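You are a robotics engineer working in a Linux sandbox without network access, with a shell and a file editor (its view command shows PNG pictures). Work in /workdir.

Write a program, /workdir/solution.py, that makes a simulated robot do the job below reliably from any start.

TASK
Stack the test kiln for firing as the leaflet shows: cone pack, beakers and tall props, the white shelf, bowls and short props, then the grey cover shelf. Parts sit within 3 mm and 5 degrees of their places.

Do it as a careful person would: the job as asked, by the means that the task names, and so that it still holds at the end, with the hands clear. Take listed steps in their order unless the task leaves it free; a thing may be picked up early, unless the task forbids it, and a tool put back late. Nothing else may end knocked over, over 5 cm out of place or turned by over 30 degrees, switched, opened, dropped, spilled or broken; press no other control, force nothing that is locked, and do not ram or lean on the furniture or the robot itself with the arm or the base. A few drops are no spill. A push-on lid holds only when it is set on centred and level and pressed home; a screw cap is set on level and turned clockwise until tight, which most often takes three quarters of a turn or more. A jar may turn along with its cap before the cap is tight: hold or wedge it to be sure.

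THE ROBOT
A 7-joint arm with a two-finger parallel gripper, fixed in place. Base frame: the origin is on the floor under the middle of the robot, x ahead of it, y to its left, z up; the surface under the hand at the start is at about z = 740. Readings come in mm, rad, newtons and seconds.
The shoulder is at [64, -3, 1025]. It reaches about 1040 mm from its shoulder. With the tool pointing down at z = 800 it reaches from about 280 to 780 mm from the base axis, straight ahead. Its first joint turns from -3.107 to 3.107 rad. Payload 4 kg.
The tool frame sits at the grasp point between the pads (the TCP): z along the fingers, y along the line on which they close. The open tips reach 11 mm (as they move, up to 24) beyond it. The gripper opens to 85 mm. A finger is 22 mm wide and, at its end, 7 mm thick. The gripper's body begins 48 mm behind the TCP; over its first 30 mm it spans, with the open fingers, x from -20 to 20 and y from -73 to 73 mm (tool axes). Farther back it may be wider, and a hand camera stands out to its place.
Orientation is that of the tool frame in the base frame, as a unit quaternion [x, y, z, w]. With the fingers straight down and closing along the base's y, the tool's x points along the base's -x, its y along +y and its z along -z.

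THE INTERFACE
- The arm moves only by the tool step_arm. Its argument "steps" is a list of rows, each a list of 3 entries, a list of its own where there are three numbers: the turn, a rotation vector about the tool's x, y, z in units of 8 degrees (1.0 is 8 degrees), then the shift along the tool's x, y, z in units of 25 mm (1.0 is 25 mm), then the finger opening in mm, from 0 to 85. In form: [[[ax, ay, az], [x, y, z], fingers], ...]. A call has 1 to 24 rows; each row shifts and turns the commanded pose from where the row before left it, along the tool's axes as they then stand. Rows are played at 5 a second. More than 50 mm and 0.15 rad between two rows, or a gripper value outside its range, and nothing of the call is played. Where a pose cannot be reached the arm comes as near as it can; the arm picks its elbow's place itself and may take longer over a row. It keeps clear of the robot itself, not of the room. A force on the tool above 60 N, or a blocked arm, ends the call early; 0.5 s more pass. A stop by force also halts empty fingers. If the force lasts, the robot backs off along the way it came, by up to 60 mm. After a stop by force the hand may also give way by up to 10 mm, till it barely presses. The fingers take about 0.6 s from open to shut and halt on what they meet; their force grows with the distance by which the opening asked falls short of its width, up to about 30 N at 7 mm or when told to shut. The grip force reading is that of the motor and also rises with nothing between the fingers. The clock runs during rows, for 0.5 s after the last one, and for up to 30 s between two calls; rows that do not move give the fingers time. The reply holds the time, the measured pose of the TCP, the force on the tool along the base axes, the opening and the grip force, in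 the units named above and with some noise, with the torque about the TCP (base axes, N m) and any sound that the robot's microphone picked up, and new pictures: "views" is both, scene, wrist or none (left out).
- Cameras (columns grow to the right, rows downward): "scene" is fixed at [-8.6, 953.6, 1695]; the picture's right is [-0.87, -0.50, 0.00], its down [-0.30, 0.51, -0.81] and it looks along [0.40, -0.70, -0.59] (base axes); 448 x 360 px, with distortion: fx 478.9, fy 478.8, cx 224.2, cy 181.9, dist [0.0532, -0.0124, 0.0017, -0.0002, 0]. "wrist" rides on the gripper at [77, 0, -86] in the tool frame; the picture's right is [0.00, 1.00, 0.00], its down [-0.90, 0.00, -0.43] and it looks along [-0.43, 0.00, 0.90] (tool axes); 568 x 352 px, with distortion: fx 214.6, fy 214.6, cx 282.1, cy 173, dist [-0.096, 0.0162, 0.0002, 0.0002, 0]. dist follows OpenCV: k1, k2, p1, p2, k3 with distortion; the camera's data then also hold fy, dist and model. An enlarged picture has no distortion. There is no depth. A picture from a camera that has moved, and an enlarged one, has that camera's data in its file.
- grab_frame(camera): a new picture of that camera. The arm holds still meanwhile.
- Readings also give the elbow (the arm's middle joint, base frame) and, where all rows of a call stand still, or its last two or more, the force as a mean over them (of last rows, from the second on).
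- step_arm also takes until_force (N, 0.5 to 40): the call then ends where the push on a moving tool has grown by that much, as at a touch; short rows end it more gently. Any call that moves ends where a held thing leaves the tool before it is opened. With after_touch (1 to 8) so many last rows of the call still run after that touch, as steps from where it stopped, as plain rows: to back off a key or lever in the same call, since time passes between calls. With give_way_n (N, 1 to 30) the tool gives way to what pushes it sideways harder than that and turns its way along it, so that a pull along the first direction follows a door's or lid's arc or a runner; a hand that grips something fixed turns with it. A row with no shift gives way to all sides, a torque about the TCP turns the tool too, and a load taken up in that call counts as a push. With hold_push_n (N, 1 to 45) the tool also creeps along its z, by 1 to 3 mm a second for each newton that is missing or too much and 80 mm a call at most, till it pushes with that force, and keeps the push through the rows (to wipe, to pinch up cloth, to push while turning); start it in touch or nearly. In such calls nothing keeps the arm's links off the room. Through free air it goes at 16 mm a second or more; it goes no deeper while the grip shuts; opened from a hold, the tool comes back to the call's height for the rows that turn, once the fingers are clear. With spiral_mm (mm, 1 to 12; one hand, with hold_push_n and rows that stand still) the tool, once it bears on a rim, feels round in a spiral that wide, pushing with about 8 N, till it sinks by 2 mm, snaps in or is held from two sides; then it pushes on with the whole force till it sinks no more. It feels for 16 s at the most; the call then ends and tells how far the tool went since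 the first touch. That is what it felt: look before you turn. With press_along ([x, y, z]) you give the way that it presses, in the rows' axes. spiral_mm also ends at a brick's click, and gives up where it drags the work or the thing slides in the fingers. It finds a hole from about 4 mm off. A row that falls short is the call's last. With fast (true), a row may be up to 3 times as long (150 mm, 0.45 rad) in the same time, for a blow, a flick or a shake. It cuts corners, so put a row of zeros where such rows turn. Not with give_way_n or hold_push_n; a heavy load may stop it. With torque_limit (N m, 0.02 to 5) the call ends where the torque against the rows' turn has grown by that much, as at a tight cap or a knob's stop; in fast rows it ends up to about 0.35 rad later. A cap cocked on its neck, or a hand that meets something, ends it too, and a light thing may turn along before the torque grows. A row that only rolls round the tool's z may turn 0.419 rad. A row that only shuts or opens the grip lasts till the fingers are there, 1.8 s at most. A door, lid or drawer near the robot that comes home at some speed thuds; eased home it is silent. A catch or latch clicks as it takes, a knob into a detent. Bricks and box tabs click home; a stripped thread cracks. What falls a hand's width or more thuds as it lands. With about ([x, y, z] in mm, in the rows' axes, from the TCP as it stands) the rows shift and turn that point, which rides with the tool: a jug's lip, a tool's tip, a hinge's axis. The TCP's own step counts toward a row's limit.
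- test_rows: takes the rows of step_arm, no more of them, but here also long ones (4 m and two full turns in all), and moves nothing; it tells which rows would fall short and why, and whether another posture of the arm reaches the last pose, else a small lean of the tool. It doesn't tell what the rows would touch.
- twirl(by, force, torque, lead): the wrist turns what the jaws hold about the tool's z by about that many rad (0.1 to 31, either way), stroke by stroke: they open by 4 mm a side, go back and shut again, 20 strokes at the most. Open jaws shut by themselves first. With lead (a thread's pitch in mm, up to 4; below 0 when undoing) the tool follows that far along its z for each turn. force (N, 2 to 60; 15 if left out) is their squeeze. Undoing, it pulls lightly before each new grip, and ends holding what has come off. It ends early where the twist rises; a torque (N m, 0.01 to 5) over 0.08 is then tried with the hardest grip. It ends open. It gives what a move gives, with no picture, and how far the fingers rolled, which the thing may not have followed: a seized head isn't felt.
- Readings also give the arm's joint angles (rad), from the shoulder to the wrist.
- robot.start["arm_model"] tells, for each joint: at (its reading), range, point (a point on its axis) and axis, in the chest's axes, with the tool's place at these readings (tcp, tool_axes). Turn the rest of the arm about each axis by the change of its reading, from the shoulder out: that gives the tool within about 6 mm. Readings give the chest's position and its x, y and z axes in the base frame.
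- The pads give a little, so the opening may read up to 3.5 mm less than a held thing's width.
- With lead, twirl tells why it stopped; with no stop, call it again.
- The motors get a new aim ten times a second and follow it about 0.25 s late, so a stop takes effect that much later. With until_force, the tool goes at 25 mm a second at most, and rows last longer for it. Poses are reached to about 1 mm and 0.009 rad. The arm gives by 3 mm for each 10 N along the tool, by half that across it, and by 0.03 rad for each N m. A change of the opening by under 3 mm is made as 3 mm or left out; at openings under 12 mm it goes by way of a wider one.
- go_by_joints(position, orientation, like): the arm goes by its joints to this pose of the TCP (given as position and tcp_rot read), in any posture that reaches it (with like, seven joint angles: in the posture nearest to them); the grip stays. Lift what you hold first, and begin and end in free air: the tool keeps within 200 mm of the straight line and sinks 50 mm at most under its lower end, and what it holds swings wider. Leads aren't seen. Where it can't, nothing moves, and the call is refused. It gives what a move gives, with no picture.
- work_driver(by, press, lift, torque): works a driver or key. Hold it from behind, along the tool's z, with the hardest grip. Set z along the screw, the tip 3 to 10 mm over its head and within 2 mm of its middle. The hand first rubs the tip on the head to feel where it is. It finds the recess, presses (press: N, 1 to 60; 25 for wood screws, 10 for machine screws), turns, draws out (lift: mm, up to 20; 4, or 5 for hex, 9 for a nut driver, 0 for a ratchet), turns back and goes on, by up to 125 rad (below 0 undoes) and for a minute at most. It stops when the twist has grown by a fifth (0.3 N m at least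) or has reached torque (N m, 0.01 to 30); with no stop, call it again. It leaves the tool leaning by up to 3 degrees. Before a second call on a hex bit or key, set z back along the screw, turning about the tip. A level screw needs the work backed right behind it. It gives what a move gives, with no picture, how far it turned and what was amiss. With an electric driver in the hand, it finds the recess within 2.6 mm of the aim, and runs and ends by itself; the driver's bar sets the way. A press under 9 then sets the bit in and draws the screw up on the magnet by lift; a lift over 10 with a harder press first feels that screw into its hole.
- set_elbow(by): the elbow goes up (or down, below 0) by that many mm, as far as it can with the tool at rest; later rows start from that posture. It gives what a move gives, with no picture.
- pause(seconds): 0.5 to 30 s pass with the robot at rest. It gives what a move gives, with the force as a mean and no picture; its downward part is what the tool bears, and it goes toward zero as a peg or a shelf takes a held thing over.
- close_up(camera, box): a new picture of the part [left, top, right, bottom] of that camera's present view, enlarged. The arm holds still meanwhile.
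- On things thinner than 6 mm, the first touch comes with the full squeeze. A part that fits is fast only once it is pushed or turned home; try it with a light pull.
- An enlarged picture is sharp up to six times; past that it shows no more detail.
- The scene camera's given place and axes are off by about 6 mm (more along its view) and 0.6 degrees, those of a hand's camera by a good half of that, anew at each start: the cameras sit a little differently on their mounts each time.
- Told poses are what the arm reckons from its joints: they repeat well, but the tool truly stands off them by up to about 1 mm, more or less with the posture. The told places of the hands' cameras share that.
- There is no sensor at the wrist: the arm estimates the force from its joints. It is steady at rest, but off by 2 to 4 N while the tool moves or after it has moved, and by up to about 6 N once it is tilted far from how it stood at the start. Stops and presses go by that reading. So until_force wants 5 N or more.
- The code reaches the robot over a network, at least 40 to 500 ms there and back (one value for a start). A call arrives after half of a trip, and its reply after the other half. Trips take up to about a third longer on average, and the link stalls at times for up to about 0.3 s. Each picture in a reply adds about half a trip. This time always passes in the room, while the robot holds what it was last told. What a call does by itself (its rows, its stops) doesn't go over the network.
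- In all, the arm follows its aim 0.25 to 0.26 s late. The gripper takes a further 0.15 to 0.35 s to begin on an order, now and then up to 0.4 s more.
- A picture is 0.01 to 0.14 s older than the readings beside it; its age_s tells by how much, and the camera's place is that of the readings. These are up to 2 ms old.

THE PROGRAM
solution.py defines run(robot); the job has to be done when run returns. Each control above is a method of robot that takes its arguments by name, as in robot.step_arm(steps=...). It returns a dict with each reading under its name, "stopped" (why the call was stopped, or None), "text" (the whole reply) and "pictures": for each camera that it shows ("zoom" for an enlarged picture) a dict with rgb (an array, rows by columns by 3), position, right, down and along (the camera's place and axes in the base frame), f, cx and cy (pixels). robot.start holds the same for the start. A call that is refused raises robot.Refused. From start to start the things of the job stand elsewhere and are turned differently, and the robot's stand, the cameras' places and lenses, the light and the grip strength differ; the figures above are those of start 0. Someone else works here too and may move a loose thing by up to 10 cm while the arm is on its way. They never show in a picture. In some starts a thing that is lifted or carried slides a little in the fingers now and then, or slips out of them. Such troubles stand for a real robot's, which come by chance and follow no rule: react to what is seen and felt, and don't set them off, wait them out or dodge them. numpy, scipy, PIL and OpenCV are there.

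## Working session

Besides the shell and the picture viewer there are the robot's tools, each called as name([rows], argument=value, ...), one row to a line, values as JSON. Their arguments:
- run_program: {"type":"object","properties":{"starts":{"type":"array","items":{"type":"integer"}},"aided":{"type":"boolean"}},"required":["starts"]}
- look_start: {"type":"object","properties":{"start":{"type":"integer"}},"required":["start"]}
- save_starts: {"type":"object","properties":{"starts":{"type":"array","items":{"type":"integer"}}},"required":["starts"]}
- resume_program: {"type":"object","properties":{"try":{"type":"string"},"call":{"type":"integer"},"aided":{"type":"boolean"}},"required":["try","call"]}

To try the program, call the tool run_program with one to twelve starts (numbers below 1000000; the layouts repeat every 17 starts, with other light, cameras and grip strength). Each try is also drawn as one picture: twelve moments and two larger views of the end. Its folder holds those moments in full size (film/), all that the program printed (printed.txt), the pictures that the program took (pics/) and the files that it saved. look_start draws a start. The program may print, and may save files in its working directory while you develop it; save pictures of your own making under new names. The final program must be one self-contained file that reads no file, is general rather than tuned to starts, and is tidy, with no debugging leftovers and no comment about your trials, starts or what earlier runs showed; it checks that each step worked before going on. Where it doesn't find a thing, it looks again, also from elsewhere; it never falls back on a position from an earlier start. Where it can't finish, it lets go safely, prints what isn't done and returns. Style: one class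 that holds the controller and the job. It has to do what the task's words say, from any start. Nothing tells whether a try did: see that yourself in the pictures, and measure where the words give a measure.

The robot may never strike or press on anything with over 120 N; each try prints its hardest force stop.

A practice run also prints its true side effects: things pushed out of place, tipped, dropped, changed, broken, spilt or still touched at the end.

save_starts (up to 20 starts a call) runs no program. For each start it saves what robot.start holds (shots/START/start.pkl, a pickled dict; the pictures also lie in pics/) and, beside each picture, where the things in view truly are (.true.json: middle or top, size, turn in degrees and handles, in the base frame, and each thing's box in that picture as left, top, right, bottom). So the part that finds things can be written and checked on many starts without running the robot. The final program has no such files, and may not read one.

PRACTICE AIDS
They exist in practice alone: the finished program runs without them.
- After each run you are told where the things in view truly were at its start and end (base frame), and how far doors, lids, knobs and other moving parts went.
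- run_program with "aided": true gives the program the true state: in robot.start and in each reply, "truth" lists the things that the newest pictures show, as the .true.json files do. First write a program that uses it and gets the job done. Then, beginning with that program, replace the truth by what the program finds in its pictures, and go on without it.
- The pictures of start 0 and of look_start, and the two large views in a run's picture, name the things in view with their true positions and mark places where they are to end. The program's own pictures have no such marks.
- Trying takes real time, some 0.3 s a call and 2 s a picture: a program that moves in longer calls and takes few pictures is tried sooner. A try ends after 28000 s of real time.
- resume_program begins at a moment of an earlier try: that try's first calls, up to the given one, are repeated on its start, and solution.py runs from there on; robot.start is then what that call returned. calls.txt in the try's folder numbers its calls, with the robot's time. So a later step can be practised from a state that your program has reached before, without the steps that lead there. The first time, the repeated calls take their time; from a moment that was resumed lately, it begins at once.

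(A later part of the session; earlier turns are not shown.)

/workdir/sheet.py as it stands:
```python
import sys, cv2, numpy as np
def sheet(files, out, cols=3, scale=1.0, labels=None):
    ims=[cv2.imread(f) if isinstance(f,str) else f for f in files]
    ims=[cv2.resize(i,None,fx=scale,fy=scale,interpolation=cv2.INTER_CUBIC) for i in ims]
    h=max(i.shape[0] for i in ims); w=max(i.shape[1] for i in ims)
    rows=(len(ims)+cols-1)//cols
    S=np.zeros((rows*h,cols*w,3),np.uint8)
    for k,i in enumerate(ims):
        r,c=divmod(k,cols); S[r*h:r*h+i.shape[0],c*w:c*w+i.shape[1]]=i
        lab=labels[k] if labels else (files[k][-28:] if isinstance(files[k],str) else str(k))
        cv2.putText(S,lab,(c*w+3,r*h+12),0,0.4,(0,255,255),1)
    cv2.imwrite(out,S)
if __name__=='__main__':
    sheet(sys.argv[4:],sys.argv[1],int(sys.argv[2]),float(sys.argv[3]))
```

run_program(starts=[0], aided=true)

```text
start 0: the program ran to its end; ended at 118 s after 71 calls; force stops 0; side effects: none; picture: runs/005_start0/film.png
truly, at the start (base frame, mm): tall kiln prop middle [477.0, 63.0, 777.0], turned -116.0 degrees; tall kiln prop middle [389.0, 96.0, 777.0], turned 32.0 degrees; tall kiln prop middle [556.0, 294.0, 777.0], turned 29.0 degrees; short kiln prop middle [460.0, -246.0, 765.0], turned 52.0 degrees; short kiln prop middle [565.0, -323.0, 765.0], turned 157.0 degrees; short kiln prop middle [795.0, -144.0, 765.0], turned -11.0 degrees; white kiln shelf middle [761.0, 224.0, 774.0], turned -95.0 degrees; grey cover shelf middle [765.0, -345.0, 771.0], turned -90.0 degrees; blue beaker middle [380.0, 188.0, 769.0], turned -5.0 degrees; small pink bowl middle [534.0, -239.0, 756.0], turned 86.0 degrees; green beaker middle [436.0, -103.0, 769.0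], turned 58.0 degrees; small pink bowl middle [417.0, -435.0, 756.0], turned 83.0 degrees; yellow beaker middle [618.0, 171.0, 769.0], turned 167.0 degrees; small pink bowl middle [535.0, -467.0, 756.0], turned -162.0 degrees; cone pack middle [381.0, -277.0, 763.0], turned 100.0 degrees
truly, at the end (base frame, mm): tall kiln prop middle [477.0, 63.0, 777.0], turned -116.0 degrees; tall kiln prop middle [389.0, 96.0, 777.0], turned 32.0 degrees; tall kiln prop middle [556.0, 294.0, 777.0], turned 29.0 degrees; short kiln prop middle [460.0, -246.0, 765.0], turned 52.0 degrees; short kiln prop middle [565.0, -323.0, 765.0], turned 157.0 degrees; short kiln prop middle [795.0, -144.0, 765.0], turned -11.0 degrees; white kiln shelf middle [761.0, 224.0, 774.0], turned -95.0 degrees; grey cover shelf middle [765.0, -345.0, 771.0], turned -90.0 degrees; blue beaker middle [380.0, 188.0, 769.0], turned -5.0 degrees; small pink bowl middle [534.0, -239.0, 756.0], turned 86.0 degrees; green beaker middle [436.0, -103.0, 769.0], turned 58.0 degrees; small pink bowl middle [417.0, -435.0, 756.0], turned 83.0 degrees; yellow beaker middle [618.0, 171.0, 769.0], turned 167.0 degrees; small pink bowl middle [535.0, -467.0, 756.0], turned -162.0 degrees; cone pack middle [381.0, -277.0, 763.0], turned 100.0 degrees; leaflet middle [974.0, -60.0, 873.0], turned -90.0 degrees
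344, 0.127, 0.037, -0.124, 2.053, 0.003] t 65.8 F [-0.9, 0.8, 0.8]
go [ 417. -435.  980.] err [-2.9  0.6  0.6] [-0.001  0.003  0.005] J [-0.677, 0.661, 0.415, 1.162, -0.255, 1.367, 0.176] t 71.4 F [0.0, 0.5, 0.6]
go [ 397. -410.  846.] err [-0.2  0.2  0.3] [ 0.001 -0.002 -0.004] J [-0.597, 0.569, 0.41, 1.991, -0.925, 0.283, 0.874] t 73.5 F [-0.7, 1.7, 1.5]
go [ 462. -490.  857.] err [-8.2  9.  -1.2] [0.002 0.102 0.001] J [-0.866, 1.349, 0.401, 0.117, -0.384, 2.019, 0.03] t 76.3 F [-1.0, 1.8, 1.6]
go [ 454. -481.  956.] err [ -0.1   0.6 -82. ] [ 0.001 -0.327  0.   ] J [-0.869, 1.335, 0.398, 0.087, -0.386, 2.053, 0.023] t 77.2 F [-1.8, -1.4, 0.6]
go [ 381. -277.  980.] err [-0.1  0.2 -0.4] [-0.     0.004  0.001] J [-0.398, 0.344, 0.431, 1.688, -0.157, 1.138, 0.159] t 80.3 F [-1.9, -0.2, 0.6]
go [ 357. -256.  853.] err [-0.4  0.5  0.8] [-0.005 -0.004  0.   ] J [-0.728, 0.332, -0.021, 2.4, -0.511, -0.024, 0.51] t 82.7 F [0.2, 2.4, -0.5]
go [ 435. -324.  864.] err [0.1 0.2 0.2] [ 0.004  0.003 -0.004] J [-0.644, 0.937, 0.162, 1.063, -0.11, 1.587, 0.082] t 85.4 F [-0.2, 0.0, 0.8]
go [ 435. -323.  964.] err [0.8 0.3 0.4] [-0.001 -0.004  0.001] J [-0.6, 0.51, 0.176, 1.452, -0.089, 1.192, 0.077] t 87.3 F [-1.3, -0.3, 0.7]
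go [ 428. -223.  864.] err [-0.3 -0.6 -0.1] [-0.001  0.002 -0.003] J [-0.311, 0.627, -0.059, 1.726, 0.496, 1.047, 0.815] t 90.8 F [-0.9, 0.1, 1.6]
go [ 427. -224.  964.] err [0.1 0.1 0. ] [-0.002  0.005  0.003] J [-0.422, 0.363, 0.173, 1.691, -0.066, 1.089, -0.099] t 94.5 F [-0.3, 1.6, 1.0]
go [ 500.  100. 1000.] err [-0.2  0.3  0. ] [-0.002 -0.001 -0.002] J [0.206, 0.38, -0.023, 1.534, 0.009, 1.23, -0.75] t 97.0 F [-1.4, -0.5, -0.8]
fingers 85 85.1 0.0 [-1.3, -0.5, -0.9] None
fingers 55 55.0 0.0 [-1.4, -0.5, -0.9] None
fingers 30 30.4 0.0 [-1.4, -0.5, -0.9] None
fingers 0 0.0 22.5 [-1.4, -0.5, -0.9] None
fingers 85 85.1 0.0 [-1.4, -0.5, -0.9] None
go [ 500.  100. 1000.] err [-0.4  0.3  1. ] [0.001 0.004 0.002] J [0.056, 0.389, -0.236, 1.534, 0.093, 1.227, 0.216] t 106.6 F [-1.4, 0.3, 0.5]
go [ 500.  100. 1000.] err [-0.1 -0.4 -0.6] [ 0.002 -0.001  0.002] J [-0.188, 0.452, -0.618, 1.522, 0.271, 1.255, 1.627] t 110.2 F [-0.7, 0.0, 0.5]
go [ 520.  -85. 1050.] err [ 0.3 -0.2 -0.8] [ 0.004  0.004 -0.004] J [-0.253, 0.389, -0.099, 1.361, 0.035, 1.389, 0.159] t 114.7 F [-0.8, 1.1, -0.8]
go [863. -85. 963.] err [-0.4 -0.7 -1.3] [ 0.    -0.008  0.   ] J [-0.443, 0.937, -0.459, 1.611, 0.082, -0.618, 0.328] t 117.9 F [-2.5, 1.6, -1.8]
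real 57.76068425178528
```

```bash
cd /workdir; R=runs/005_start0; cut -c1-170 $R/printed.txt | head -30;  python3 sheet.py v/a.png 3 1.0 $R/{s0,s1,s1z,s1l,k0,k1,k4,k6,l1f}.png;  python3 sheet.py v/b.png 4 0.85 $R/{blue0,blue1,blue2,tall0,tall1,bowl0,bowl1,cone0,cone1,cone2}.png; python3 sheet.py v/c.png 4 1.1 $R/{grip85,grip55,grip30,grip0,wristA,wristB,wristC,sc0}.png
```

```text
go [ 445.  -32. 1130.] err [ 0.1  0.4 -0.4] [0. 0. 0.] J [0.908, 0.532, 1.702, 1.431, -0.538, 1.756, -2.436] t 1.2 F [-1.3, -0.9, 0.6]
time_s: 9.0
position: [480.1, 0.2, 1149.7]
tcp_rot: [1.0, 0.0, -0.003, 0.0]
wrist_force: [-1.2, 0.2, -0.7]
wrist_torque: [-0.04, -0.17, -0.08]
width: 85.1
gripper_force: 0.0
joint angles: [0.007, 0.26, 0.014, 1.222, -0.003, 1.665, 0.007]
elbow: [168.0, -4.9, 1431.1]
chest position: [-0.1, -0.1, 1025.0]
chest axes: [[1.0, 0.0, 0.0], [0.0, 1.0, 0.0], [0.0, 0.0, 1.0]]
go [ 571.  -85. 1170.] err [-0.6 -0.7  1.2] [0.002 0.007 0.   ] J [-0.176, 0.173, 0.066, 1.363, -0.124, 1.176, 0.262] t 10.9 F [-4.5, -0.2, 0.0]
go [619. -85. 935.] err [-0.2 -0.3 -0.7] [-0.002 -0.001 -0.002] J [-0.187, 0.454, 0.016, 1.763, -0.183, 0.504, 0.342] t 13.4 F [-1.6, 1.1, 0.5]
go [687. -85. 923.] err [ 0.1 -0.2 -0. ] [ 0.002  0.003 -0.   ] J [-0.094, 0.967, 0.12, 0.709, -0.086, 1.555, 0.173] t 15.5 F [-0.6, 0.3, 1.6]
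go [653. -68. 908.] err [0.9 0.4 0.7] [ 0.008 -0.001 -0.   ] J [-0.204, 0.813, -0.195, 1.087, 0.148, 1.264, 1.419] t 18.8 F [-0.2, 1.2, 0.3]
go [636. -73. 937.] err [-0.5 -0.3  0. ] [-0.002 -0.006  0.002] J [-0.353, 0.831, -0.466, 1.026, 0.288, 1.414, 2.402] t 21.6 F [1.1, 1.6, 1.3]
go [596. -85. 873.] err [-0.3  0.5 -0.6] [-0.001 -0.004  0.002] J [-0.761, 0.644, -0.717, 2.143, -0.787, -0.309, 1.136] t 26.6 F [-1.5, 2.3, 0.3]
go [ 653. -102.  908.] err [-0.7  0.2  0.7] [ 0.003  0.    -0.002] J [0.295, 1.021, 1.197, 1.121, -0.922, 1.517, -0.693] t 31.5 F [-3.2, 1.0, 2.2]
go [634. -94. 937.] err [ 0.5  0.  -0.6] [ 0.003  0.001 -0.001] J [0.351, 1.084, 1.415, 1.058, -0.986, 1.709, -1.911] t 34.5 F [0.7, -0.2, -1.1]
go [ 520.  -85. 1050.] err [0.  0.1 0.3] [0.    0.002 0.   ] J [0.435, 0.508, 1.033, 1.388, -0.435, 1.484, 0.576] t 39.8 F [0.6, 1.1, -0.8]
go [380. 188. 980.] err [0.1 0.4 1.3] [ 0.001 -0.004  0.001] J [1.241, 0.286, 0.908, 1.848, -0.248, 1.129, 0.286] t 42.1 F [-1.7, 0.1, -0.2]
go [353. 172. 859.] err [1.5 0.6 5.9] [-0.002 -0.024  0.002] J [0.524, 0.216, -0.005, 2.513, -0.979, -0.002, 0.981] t 44.5 F [-0.8, 0.5, 0.7]
go [441. 224. 870.] err [0.4 0.4 0.7] [0.001 0.002 0.001] J [0.604, 0.808, 0.145, 1.314, -0.086, 1.459, 0.077] t 48.9 F [-0.5, 1.5, 1.1]
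go [442. 224. 971.] err [-0.3  0.   0. ] [ 0.001  0.002 -0.003] J [0.63, 0.382, 0.143, 1.634, -0.061, 1.126, 0.065] t 50.7 F [-1.2, 2.0, -0.2]
go [344. 249. 870.] err [0.1 0.  0.3] [-0.     0.002 -0.001] J [0.946, 0.543, -0.112, 1.878, 0.513, 1.019, 0.716] t 54.2 F [-0.5, -0.1, 1.9]
go [344. 250. 970.] err [0.1 0.4 0.3] [-0.001 -0.002 -0.001] J [0.787, 0.25, 0.086, 1.827, -0.023, 1.07, -0.161] t 57.9 F [0.1, -0.1, -0.9]
go [556. 294. 980.] err [ 0.  -0.2 -0.4] [-0.001  0.004  0.003] J [0.602, 0.686, 0.14, 1.082, -0.089, 1.375, 0.058] t 59.9 F [-1.1, 1.3, 1.4]
go [529. 278. 867.] err [-0.3 -0.6  0.8] [-0.001 -0.006  0.   ] J [0.578, 0.525, 0.066, 1.915, -0.133, 0.272, 0.126] t 62.0 F [-1.7, 1.5, -0.6]
go [617. 330. 878.] err [-14.3  -9.   -1.8] [-0.     0.143  0.001] J [0.534, 1.353, 0.127, 0.03, -0.124, 2.051, 0.003] t 64.9 F [0.1, 0.8, 1.1]
```

View /workdir/v/a.png

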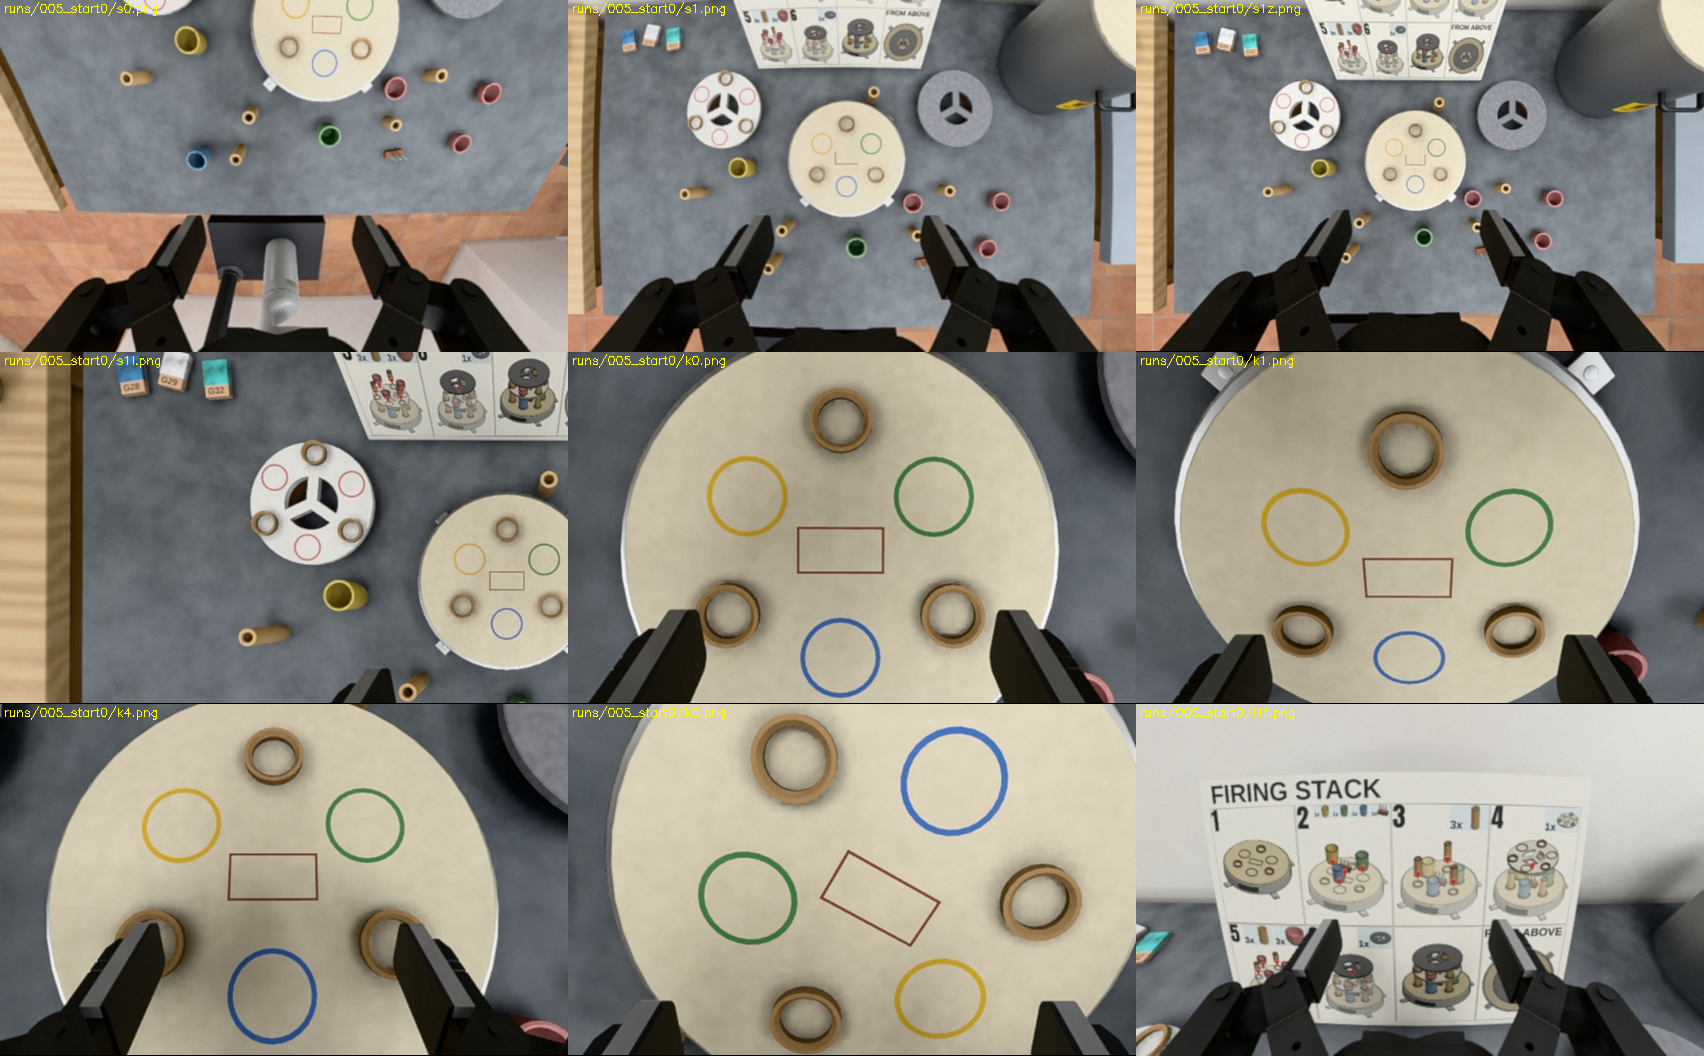

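View /workdir/v/b.png

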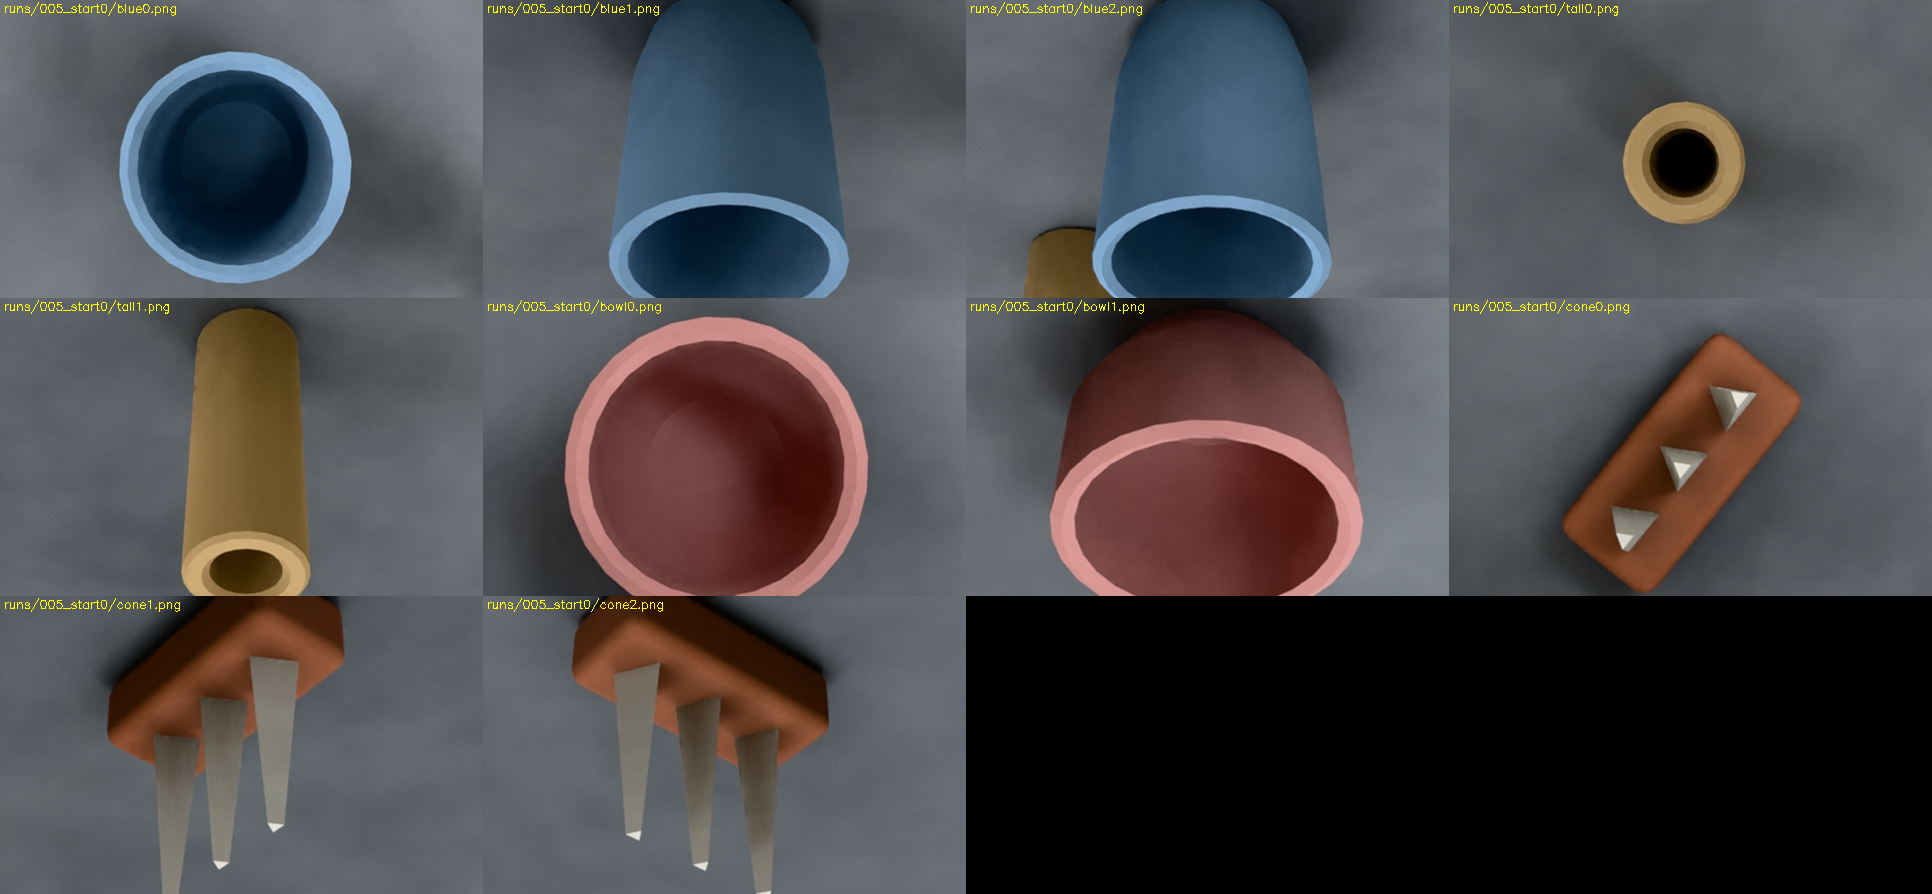

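View /workdir/v/c.png

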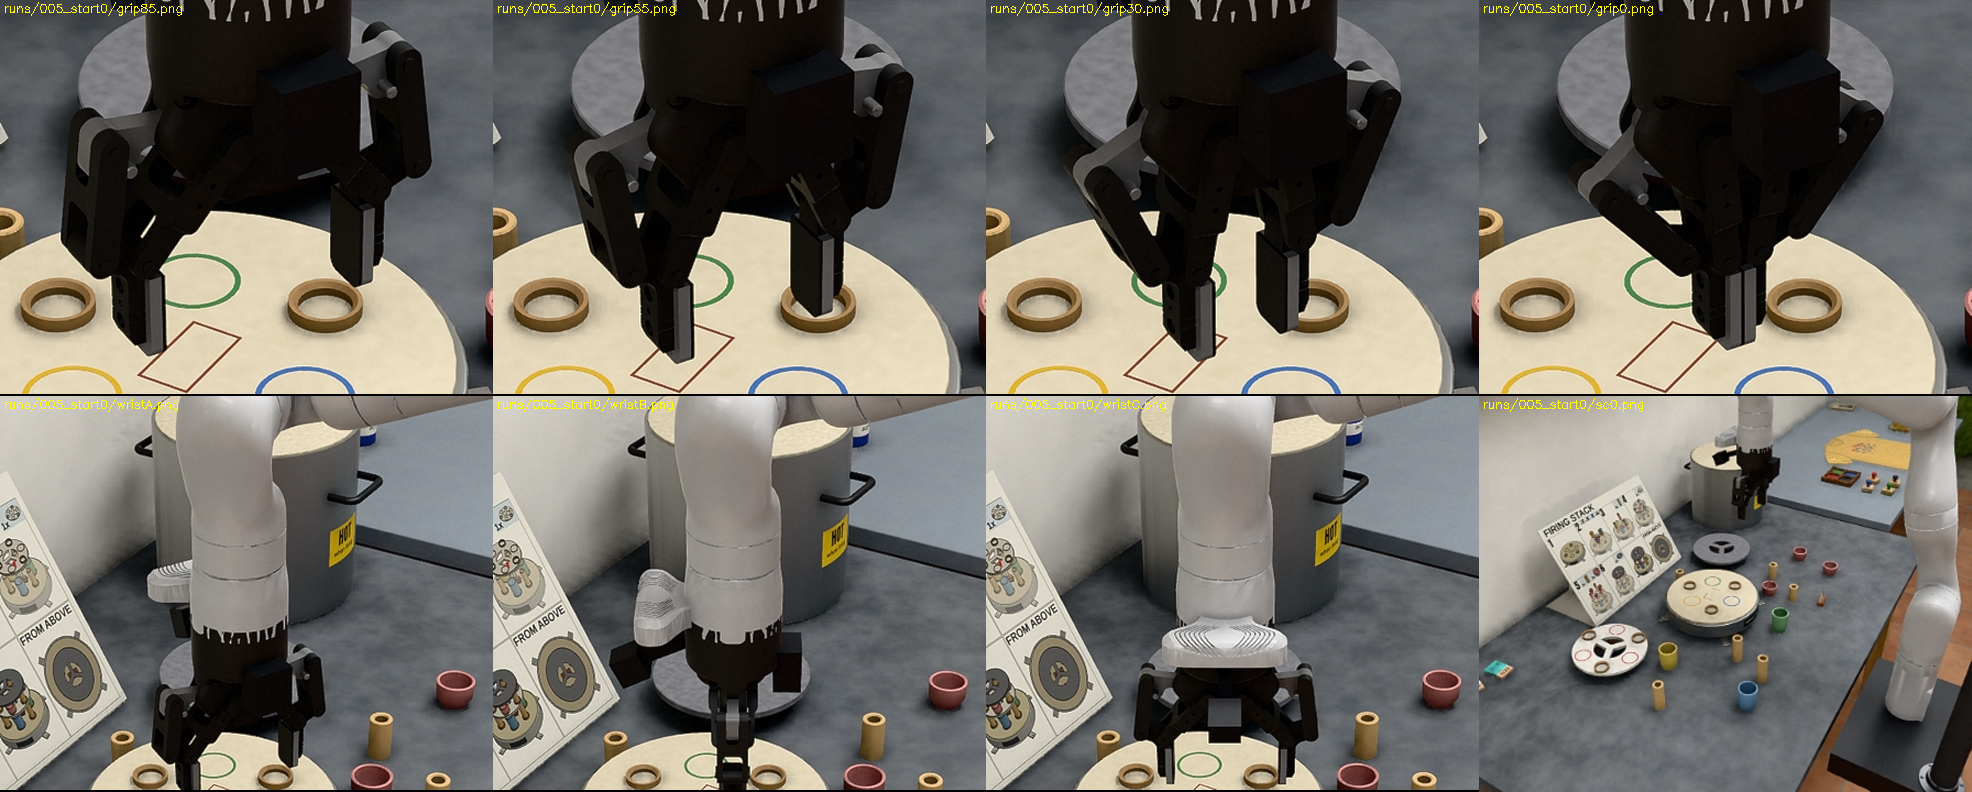

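```bash
cd /workdir; cat > dev/meas.py <<'E'
import numpy as np, cv2, pickle
from scipy.spatial.transform import Rotation as Rot
from scipy.optimize import least_squares
from scipy.ndimage import map_coordinates, gaussian_filter1d
def load(run): return {p['name']:p for p in pickle.load(open(f'/workdir/runs/{run}/log.pkl','rb'))}
def cam(p,m):
    A=np.array([p['right'],p['down'],p['along']]); U,_,V=np.linalg.svd(A); A=U@V
    return np.array(p['position'])+m[:3]@A, Rot.from_rotvec(m[3:6]).as_matrix()@A
def proj(p,m,P):
    o,A=cam(p,m); X=(P-o)@A.T; f=p['f']*(1+(m[6] if len(m)>6 else 0))
    return X[...,:2]/X[...,2:]*f+[p['cx'],p['cy']]
def back(p,m,uv,z):
    o,A=cam(p,m); f=p['f']*(1+(m[6] if len(m)>6 else 0)); d=np.concatenate([(uv-[p['cx'],p['cy']])/f,np.ones(uv.shape[:-1]+(1,))],-1)@A
    return o+d*((z-o[2])/d[...,2])[...,None]
def samp(p,uv):
    return np.stack([map_coordinates(p['rgb'][...,c].astype(float),[uv[...,1],uv[...,0]],order=1,cval=np.nan) for c in range(3)],-1)
def ortho(p,m,c,z,half,res=0.25):
    g=np.arange(-half,half,res); X,Y=np.meshgrid(g,g,indexing='ij')
    P=np.stack([c[0]-X,c[1]-Y,0*X+z],-1); uv=proj(p,m,P).astype(np.float32)
    return cv2.remap(p['rgb'][...,::-1].copy(),uv[...,0],uv[...,1],cv2.INTER_LINEAR)
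E
cat > dev/m1.py <<'E'
from meas import *
L=load('005_start0'); V=[L[f'k{i}'] for i in range(7)]
print([ (round(v['f']),v['cx'],v['cy']) for v in V])
def rings(x):
    return [(x[8+2*i],x[9+2*i]) for i in range(3)]
x=np.array([0,0,0,0,0,0,0, 795, 584,-85, 683,-28, 683,-142, 23.])
# initial centres by colour
v=V[0]; hsv=cv2.cvtColor(v['rgb'],cv2.COLOR_RGB2HSV)
for i,uv in enumerate([(272,306),(179,144),(366,144)]): x[8+2*i:10+2*i]=back(v,x[:7],np.array(uv,float),795)[:2]
for it,w in enumerate((10,8,4,3,3)):
    obs=[]
    for k,v in enumerate(V):
        for i,c in enumerate(rings(x)):
            a=np.linspace(0,2*np.pi,60,endpoint=False); r=x[14]+np.arange(-w,w+.01,.1)
            P=np.stack([c[0]+np.outer(np.cos(a),r),c[1]+np.outer(np.sin(a),r),np.full((60,len(r)),x[7])],-1)
            uv=proj(v,x[:7],P); S=samp(v,uv); bg=np.median(S,1,keepdims=True)
            D=np.linalg.norm(S-bg,axis=-1); ok=np.isfinite(D).all(1)&(np.nan_to_num(S).sum(-1).min(1)>150)
            for j in np.where(ok)[0]:
                d=D[j]; wt=np.clip(d-d.max()*.5,0,None); 
                if d.max()<40 or (wt>0).sum()>40: continue
                obs.append((k,i,*(wt@uv[j]/wt.sum()),(wt>0).sum()*.1))
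    obs=np.array(obs)
    def res(x):
        out=[]
        for k,v in enumerate(V):
            o=obs[obs[:,0]==k]; P=back(v,x[:7],o[:,2:4],x[7]); c=np.array(rings(x))[o[:,1].astype(int)]
            out.append(np.linalg.norm(P[:,:2]-c,axis=1)-x[14])
        return np.concatenate(out+[[x[6]*1000]])
    s=least_squares(res,x,loss='soft_l1',f_scale=.3,x_scale='jac'); x=s.x
    print(len(obs),np.round(x,4),np.median(abs(s.fun)),'width',np.median(obs[:,4]))
c=np.array(rings(x)); print(c.mean(0),np.linalg.norm(c-c.mean(0),axis=1),np.degrees(np.arctan2(*(c-c.mean(0)).T[::-1])))
for k,v in enumerate(V):
    o=obs[obs[:,0]==k]; P=back(v,x[:7],o[:,2:4],x[7]); cc=c[o[:,1].astype(int)]; n=P[:,:2]-cc; r=np.linalg.norm(n,axis=1); n/=r[:,None]
    print(k,len(o),np.round(np.linalg.lstsq(n,r-x[14],rcond=None)[0],2))
np.save('/workdir/dev/x5.npy',x)
import sys; sys.path.insert(0,'/workdir'); from sheet import sheet
sheet([ortho(V[k],x[:7],c.mean(0),x[7]+dz,150,0.4) for k,dz in((0,0),(0,7),(2,7),(6,7))],'/workdir/v/a.png',2)
E
cd dev; python3 m1.py
```

```text
[(410, 285.7, 175.6), (412, 284.3, 200.1), (388, 277.1, 207.8), (576, 269.4, 195.5), (330, 283.6, 153.1), (388, 291.5, 209.5), (502, 296.4, 196.5)]
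1196 [ 7.042000e-01 -3.130200e+00  3.594000e-01 -1.400000e-03 -6.600000e-03
  5.600000e-03  1.000000e-04  8.004529e+02  5.750823e+02 -7.973940e+01
  6.706834e+02 -2.403580e+01  6.711347e+02 -1.346539e+02  2.234770e+01] 0.08240038823980456 width 2.9000000000000004
1217 [ 5.249000e-01 -2.972000e+00  3.500000e-03 -2.600000e-03 -7.600000e-03
  8.400000e-03  0.000000e+00  8.003718e+02  5.750379e+02 -7.996940e+01
  6.706580e+02 -2.389460e+01  6.714320e+02 -1.347404e+02  2.240120e+01] 0.08097428212188973 width 2.8000000000000003
1240 [ 5.230000e-01 -2.975900e+00 -5.030000e-02 -2.600000e-03 -7.600000e-03
  8.400000e-03 -0.000000e+00  8.003701e+02  5.750139e+02 -7.996900e+01
  6.706628e+02 -2.387820e+01  6.714364e+02 -1.347499e+02  2.240710e+01] 0.08167484179215379 width 2.7
201 [ 4.971000e-01 -2.962900e+00 -1.207500e+00 -2.500000e-03 -7.700000e-03
  2.210000e-02 -0.000000e+00  8.004284e+02  5.745023e+02 -8.094340e+01
  6.699547e+02 -2.328020e+01  6.720801e+02 -1.347620e+02  2.251960e+01] 0.07467622663232198 width 3.9000000000000004
176 [ 4.410000e-02 -2.717600e+00 -3.032800e+00 -3.300000e-03 -9.600000e-03
  4.330000e-02  0.000000e+00  8.003910e+02  5.736912e+02 -8.257130e+01
  6.687794e+02 -2.245460e+01  6.731806e+02 -1.348115e+02  2.268300e+01] 0.10569314426985699 width 3.9000000000000004
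[638.55040565 -79.94582146] [64.91232396 64.95407198 64.88066753] [-177.68193021   62.26454425  -57.74062974]
0 40 [0.01 0.04]
1 42 [-0.08 -0.01]
2 20 [ 0.17 -0.11]
3 4 [0.12 0.26]
4 33 [-0.    0.17]
5 28 [ 0.03 -0.23]
6 9 [-0.18 -0.17]
```

```bash
cd /workdir/dev; sed -i 's/enumerate((10,8,4,3,3))/enumerate((10,8,6,6))/' m1.py; python3 m1.py | tail -12
```

```text
  6.706619e+02 -2.388880e+01  6.714324e+02 -1.347452e+02  2.240360e+01] 0.08107874998124309 width 2.8000000000000003
1229 [ 5.233000e-01 -2.974500e+00 -1.910000e-02 -2.600000e-03 -7.600000e-03
  8.300000e-03 -0.000000e+00  8.003715e+02  5.750283e+02 -7.996670e+01
  6.706619e+02 -2.388870e+01  6.714325e+02 -1.347452e+02  2.240360e+01] 0.0810643708596892 width 2.8000000000000003
[639.04087143 -79.53352583] [64.01405943 64.00183318 64.01209949] [-179.61232871   60.39196322  -59.60070565]
0 173 [-0.08 -0.04]
1 180 [ 0.02 -0.04]
2 180 [0.02 0.1 ]
3 156 [-0.16  0.06]
4 180 [ 0.04 -0.08]
5 180 [-0.03  0.12]
6 180 [ 0.15 -0.06]
```

View /workdir/v/a.png

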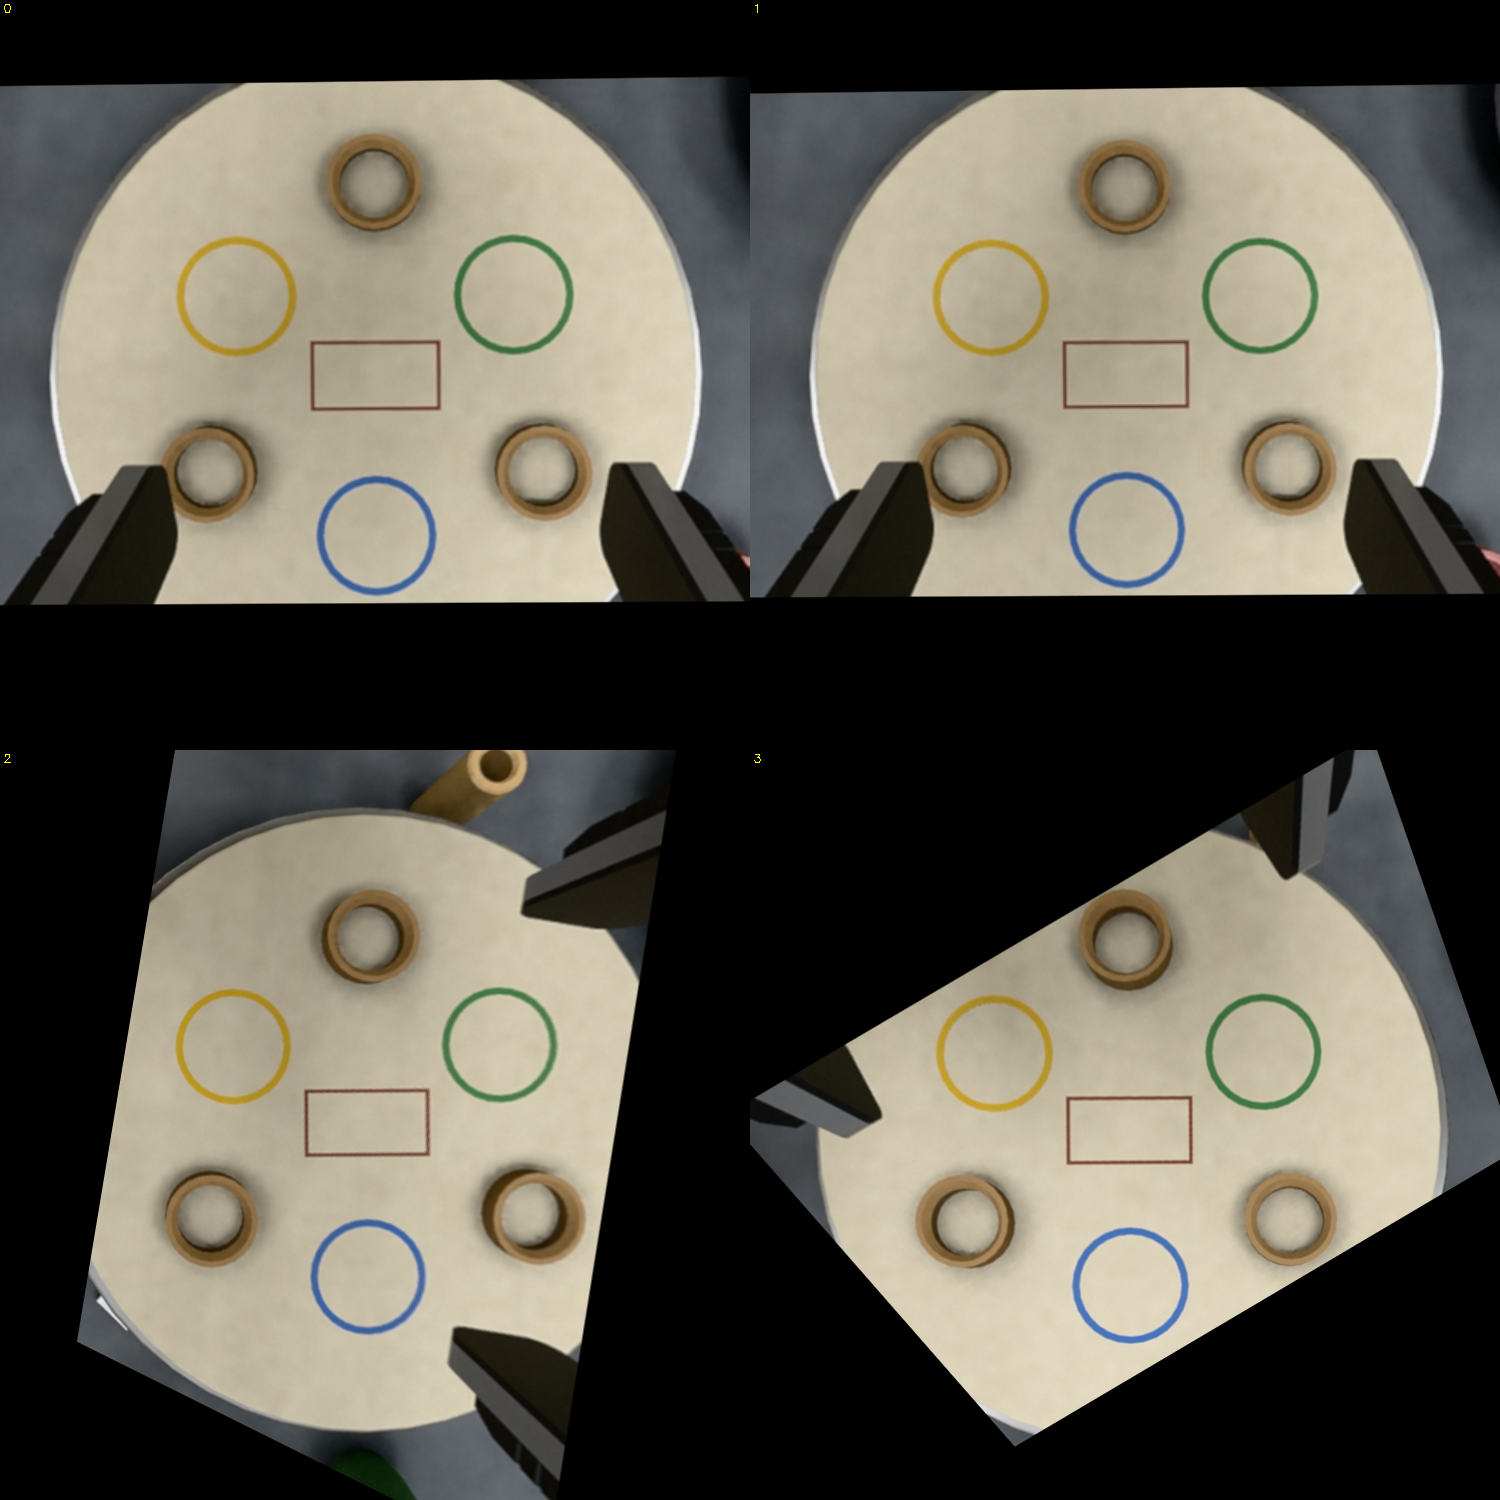

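```bash
cd /workdir/dev; cat > m2.py <<'E'
from meas import *
import sys; sys.path.insert(0,'/workdir'); from sheet import sheet
L=load('005_start0'); L4=load('004_start0'); x=np.load('x5.npy'); m=x[:7]
def circ(v,c,z,r,w,it=4,pol=0,sel=None):
    c=np.array(c,float)
    for k in range(it):
        a=np.linspace(0,2*np.pi,120,endpoint=False); rr=r+np.arange(-w,w+.01,.05)
        if sel is not None: a=a[sel(a)]
        P=np.stack([c[0]+np.outer(np.cos(a),rr),c[1]+np.outer(np.sin(a),rr),np.full((len(a),len(rr)),z)],-1)
        S=samp(v,proj(v,m,P)); G=gaussian_filter1d(S,4,axis=1,order=1,mode='nearest')
        g=np.linalg.norm(G,axis=-1) if pol==0 else pol*G.sum(-1); ok=np.isfinite(g).all(1); j=np.nan_to_num(g).argmax(1)
        Q=P[np.arange(len(a)),j][ok,:2]
        s=least_squares(lambda y:np.linalg.norm(Q-y[:2],axis=1)-y[2],[*c,r],loss='cauchy',f_scale=.2); c=s.x[:2]; r=s.x[2]; w=max(w*.6,1.)
    return np.round(s.x,2),round(np.median(abs(s.fun)),2)
K=np.array([639.04,-79.53])
for a in (0,120,240):
    c=K+76*np.array([np.cos(np.radians(a)),np.sin(np.radians(a))])
    for k in (0,2,6):
        y,e=circ(L[f'k{k}'],c,800.4+5,18,2,pol=1); print('collar',a,k,y,e,np.linalg.norm(y[:2]-K).round(2),np.degrees(np.arctan2(*(y[:2]-K)[::-1])).round(2))
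print('floor',circ(L['k2'],K,800.4,126,4,pol=-1))
W=L4['w1']
y,e=circ(W,(761,224),779,95,6,pol=-1); print('white',y,e); wc=y[:2]
print('hole',circ(L4['w2'],wc,779,42,3,pol=1))
for a in (-5,115,235):
    u=np.array([np.cos(np.radians(a)),np.sin(np.radians(a))])
    y,e=circ(W,wc+76*u,786,18,3,pol=1,sel=lambda t:np.cos(t-np.radians(a))<.5); print('wcollar',y,e,np.linalg.norm(y[:2]-wc),np.degrees(np.arctan2(*(y[:2]-wc)[::-1])))
    y,e=circ(W,wc-68*u,779,21,3,pol=1); print('wring out',y,e,np.linalg.norm(y[:2]-wc),np.degrees(np.arctan2(*(y[:2]-wc)[::-1])),circ(W,y[:2],779,19,2,pol=-1))
print('grey',circ(L4['g1'],(765,-345),779,95,6,pol=-1),circ(L4['g2'],(765,-345),779,42,3,pol=1))
print('blue',circ(L['blue0'],(380,188),798,22.5,2,pol=-1),circ(L['blue0'],(380,188),798,19,2,pol=1))
print('bowl',circ(L['bowl0'],(417,-435),772,22.5,2,pol=-1),circ(L['bowl0'],(417,-435),772,19,2,pol=1))
print('tall',circ(L['tall0'],(556,294),814,13,2,pol=-1),circ(L['tall0'],(556,294),814,9,1,pol=1),circ(L['tall0'],(556,294),814,7,1,pol=1))
def side(v,c,half=32,H=80,res=.15):
    o,A=cam(v,m); d=np.array([c[0]-o[0],c[1]-o[1]]); d/=np.linalg.norm(d); t=np.array([d[1],-d[0]])
    s,z=np.meshgrid(np.arange(-half,half,res),np.arange(H,-10,-res))
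    P=np.stack([c[0]+s*t[0],c[1]+s*t[1],740+z],-1); uv=proj(v,m,P).astype(np.float32)
    im=cv2.remap(v['rgb'][...,::-1].copy(),uv[...,0],uv[...,1],cv2.INTER_LINEAR)
    return im
def over(v,c,prof):
    im=cv2.resize(v['rgb'][...,::-1],None,fx=1.5,fy=1.5)
    a=np.linspace(0,2*np.pi,100)
    for r,z in prof:
        uv=proj(v,m,np.stack([c[0]+r*np.cos(a),c[1]+r*np.sin(a),740+z+0*a],-1))*1.5+.25
        cv2.polylines(im,[np.int32(uv*16)],False,(0,255,0),1,cv2.LINE_AA,4)
    return im
sheet([over(L['blue1'],(380,188),[(22.7,57),(22.5,20),(19,7),(15,0)]),over(L['bowl1'],(417,-435),[(22.7,31),(22.5,16),(18,6),(13,0)]),over(L['tall1'],(556,294),[(13,72.5),(13,2),(11.5,0)]),
 ortho(L4['w2'],m,wc,779,45,.17)],'/workdir/v/a.png',2)
sheet([ortho(L[n],m,(381,-277),z,30,.15) for z in (752,786) for n in ('cone0','cone1','cone2')]+[ortho(L4[n],m,(381,-277),z,30,.15) for z in (752,786) for n in ('c1',)],'/workdir/v/b.png',3)
E
python3 m2.py
```

```text
collar 0 0 [714.85 -79.    19.06] 0.1 75.81 0.4
collar 0 2 [715.44 -78.33  19.89] 0.35 76.41 0.9
collar 0 6 [714.57 -79.88  20.19] 0.39 75.53 -0.27
collar 120 0 [600.98 -14.51  18.93] 0.2 75.34 120.34
collar 120 2 [602.04 -13.6   18.26] 0.11 75.6 119.3
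collar 120 6 [601.11 -14.53  19.89] 0.3 75.26 120.27
collar 240 0 [ 601.56 -145.55   19.21] 0.2 75.92 -119.58
collar 240 2 [ 601.31 -145.8    19.36] 0.34 76.26 -119.65
collar 240 6 [ 601.92 -145.44   18.96] 0.1 75.64 -119.39
floor (array([639.02, -78.86, 127.8 ]), np.float64(0.18))
white [759.68 223.71  94.02] 0.09
hole (array([760.67, 223.71,  42.01]), np.float64(0.05))
wcollar [833.4  218.33  18.56] 0.21 73.91605238376847 -4.173979873048743
wring out [691.26 228.91  20.75] 0.05 68.61731851362303 175.65380903711394 (array([691.31, 228.91,  17.9 ]), np.float64(0.05))
wcollar [727.89 289.96  18.21] 0.13 73.48242374881217 115.63397646084378
wring out [789.59 161.8   20.77] 0.05 68.75649932915437 -64.21385210963636 (array([789.56, 161.83,  17.91]), np.float64(0.05))
wcollar [718.23 162.73  18.45] 0.15 73.73372973070056 -124.20516391413197
wring out [798.47 280.49  20.73] 0.05 68.76505289752933 55.660552647658925 (array([798.45, 280.45,  17.9 ]), np.float64(0.05))
grey (array([ 764.08, -344.51,   94.35]), np.float64(0.14)) (array([ 764.5 , -344.35,   42.23]), np.float64(0.05))
blue (array([379.06, 188.44,  23.02]), np.float64(0.05)) (array([379.05, 188.43,  19.41]), np.float64(0.05))
bowl (array([ 415.55, -434.95,   22.95]), np.float64(0.05)) (array([ 415.56, -434.95,   19.37]), np.float64(0.05))
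tall (array([555.34, 294.51,  12.93]), np.float64(0.05)) (array([555.3 , 294.5 ,   8.94]), np.float64(0.03)) (array([555.34, 294.53,   7.31]), np.float64(0.0))
```

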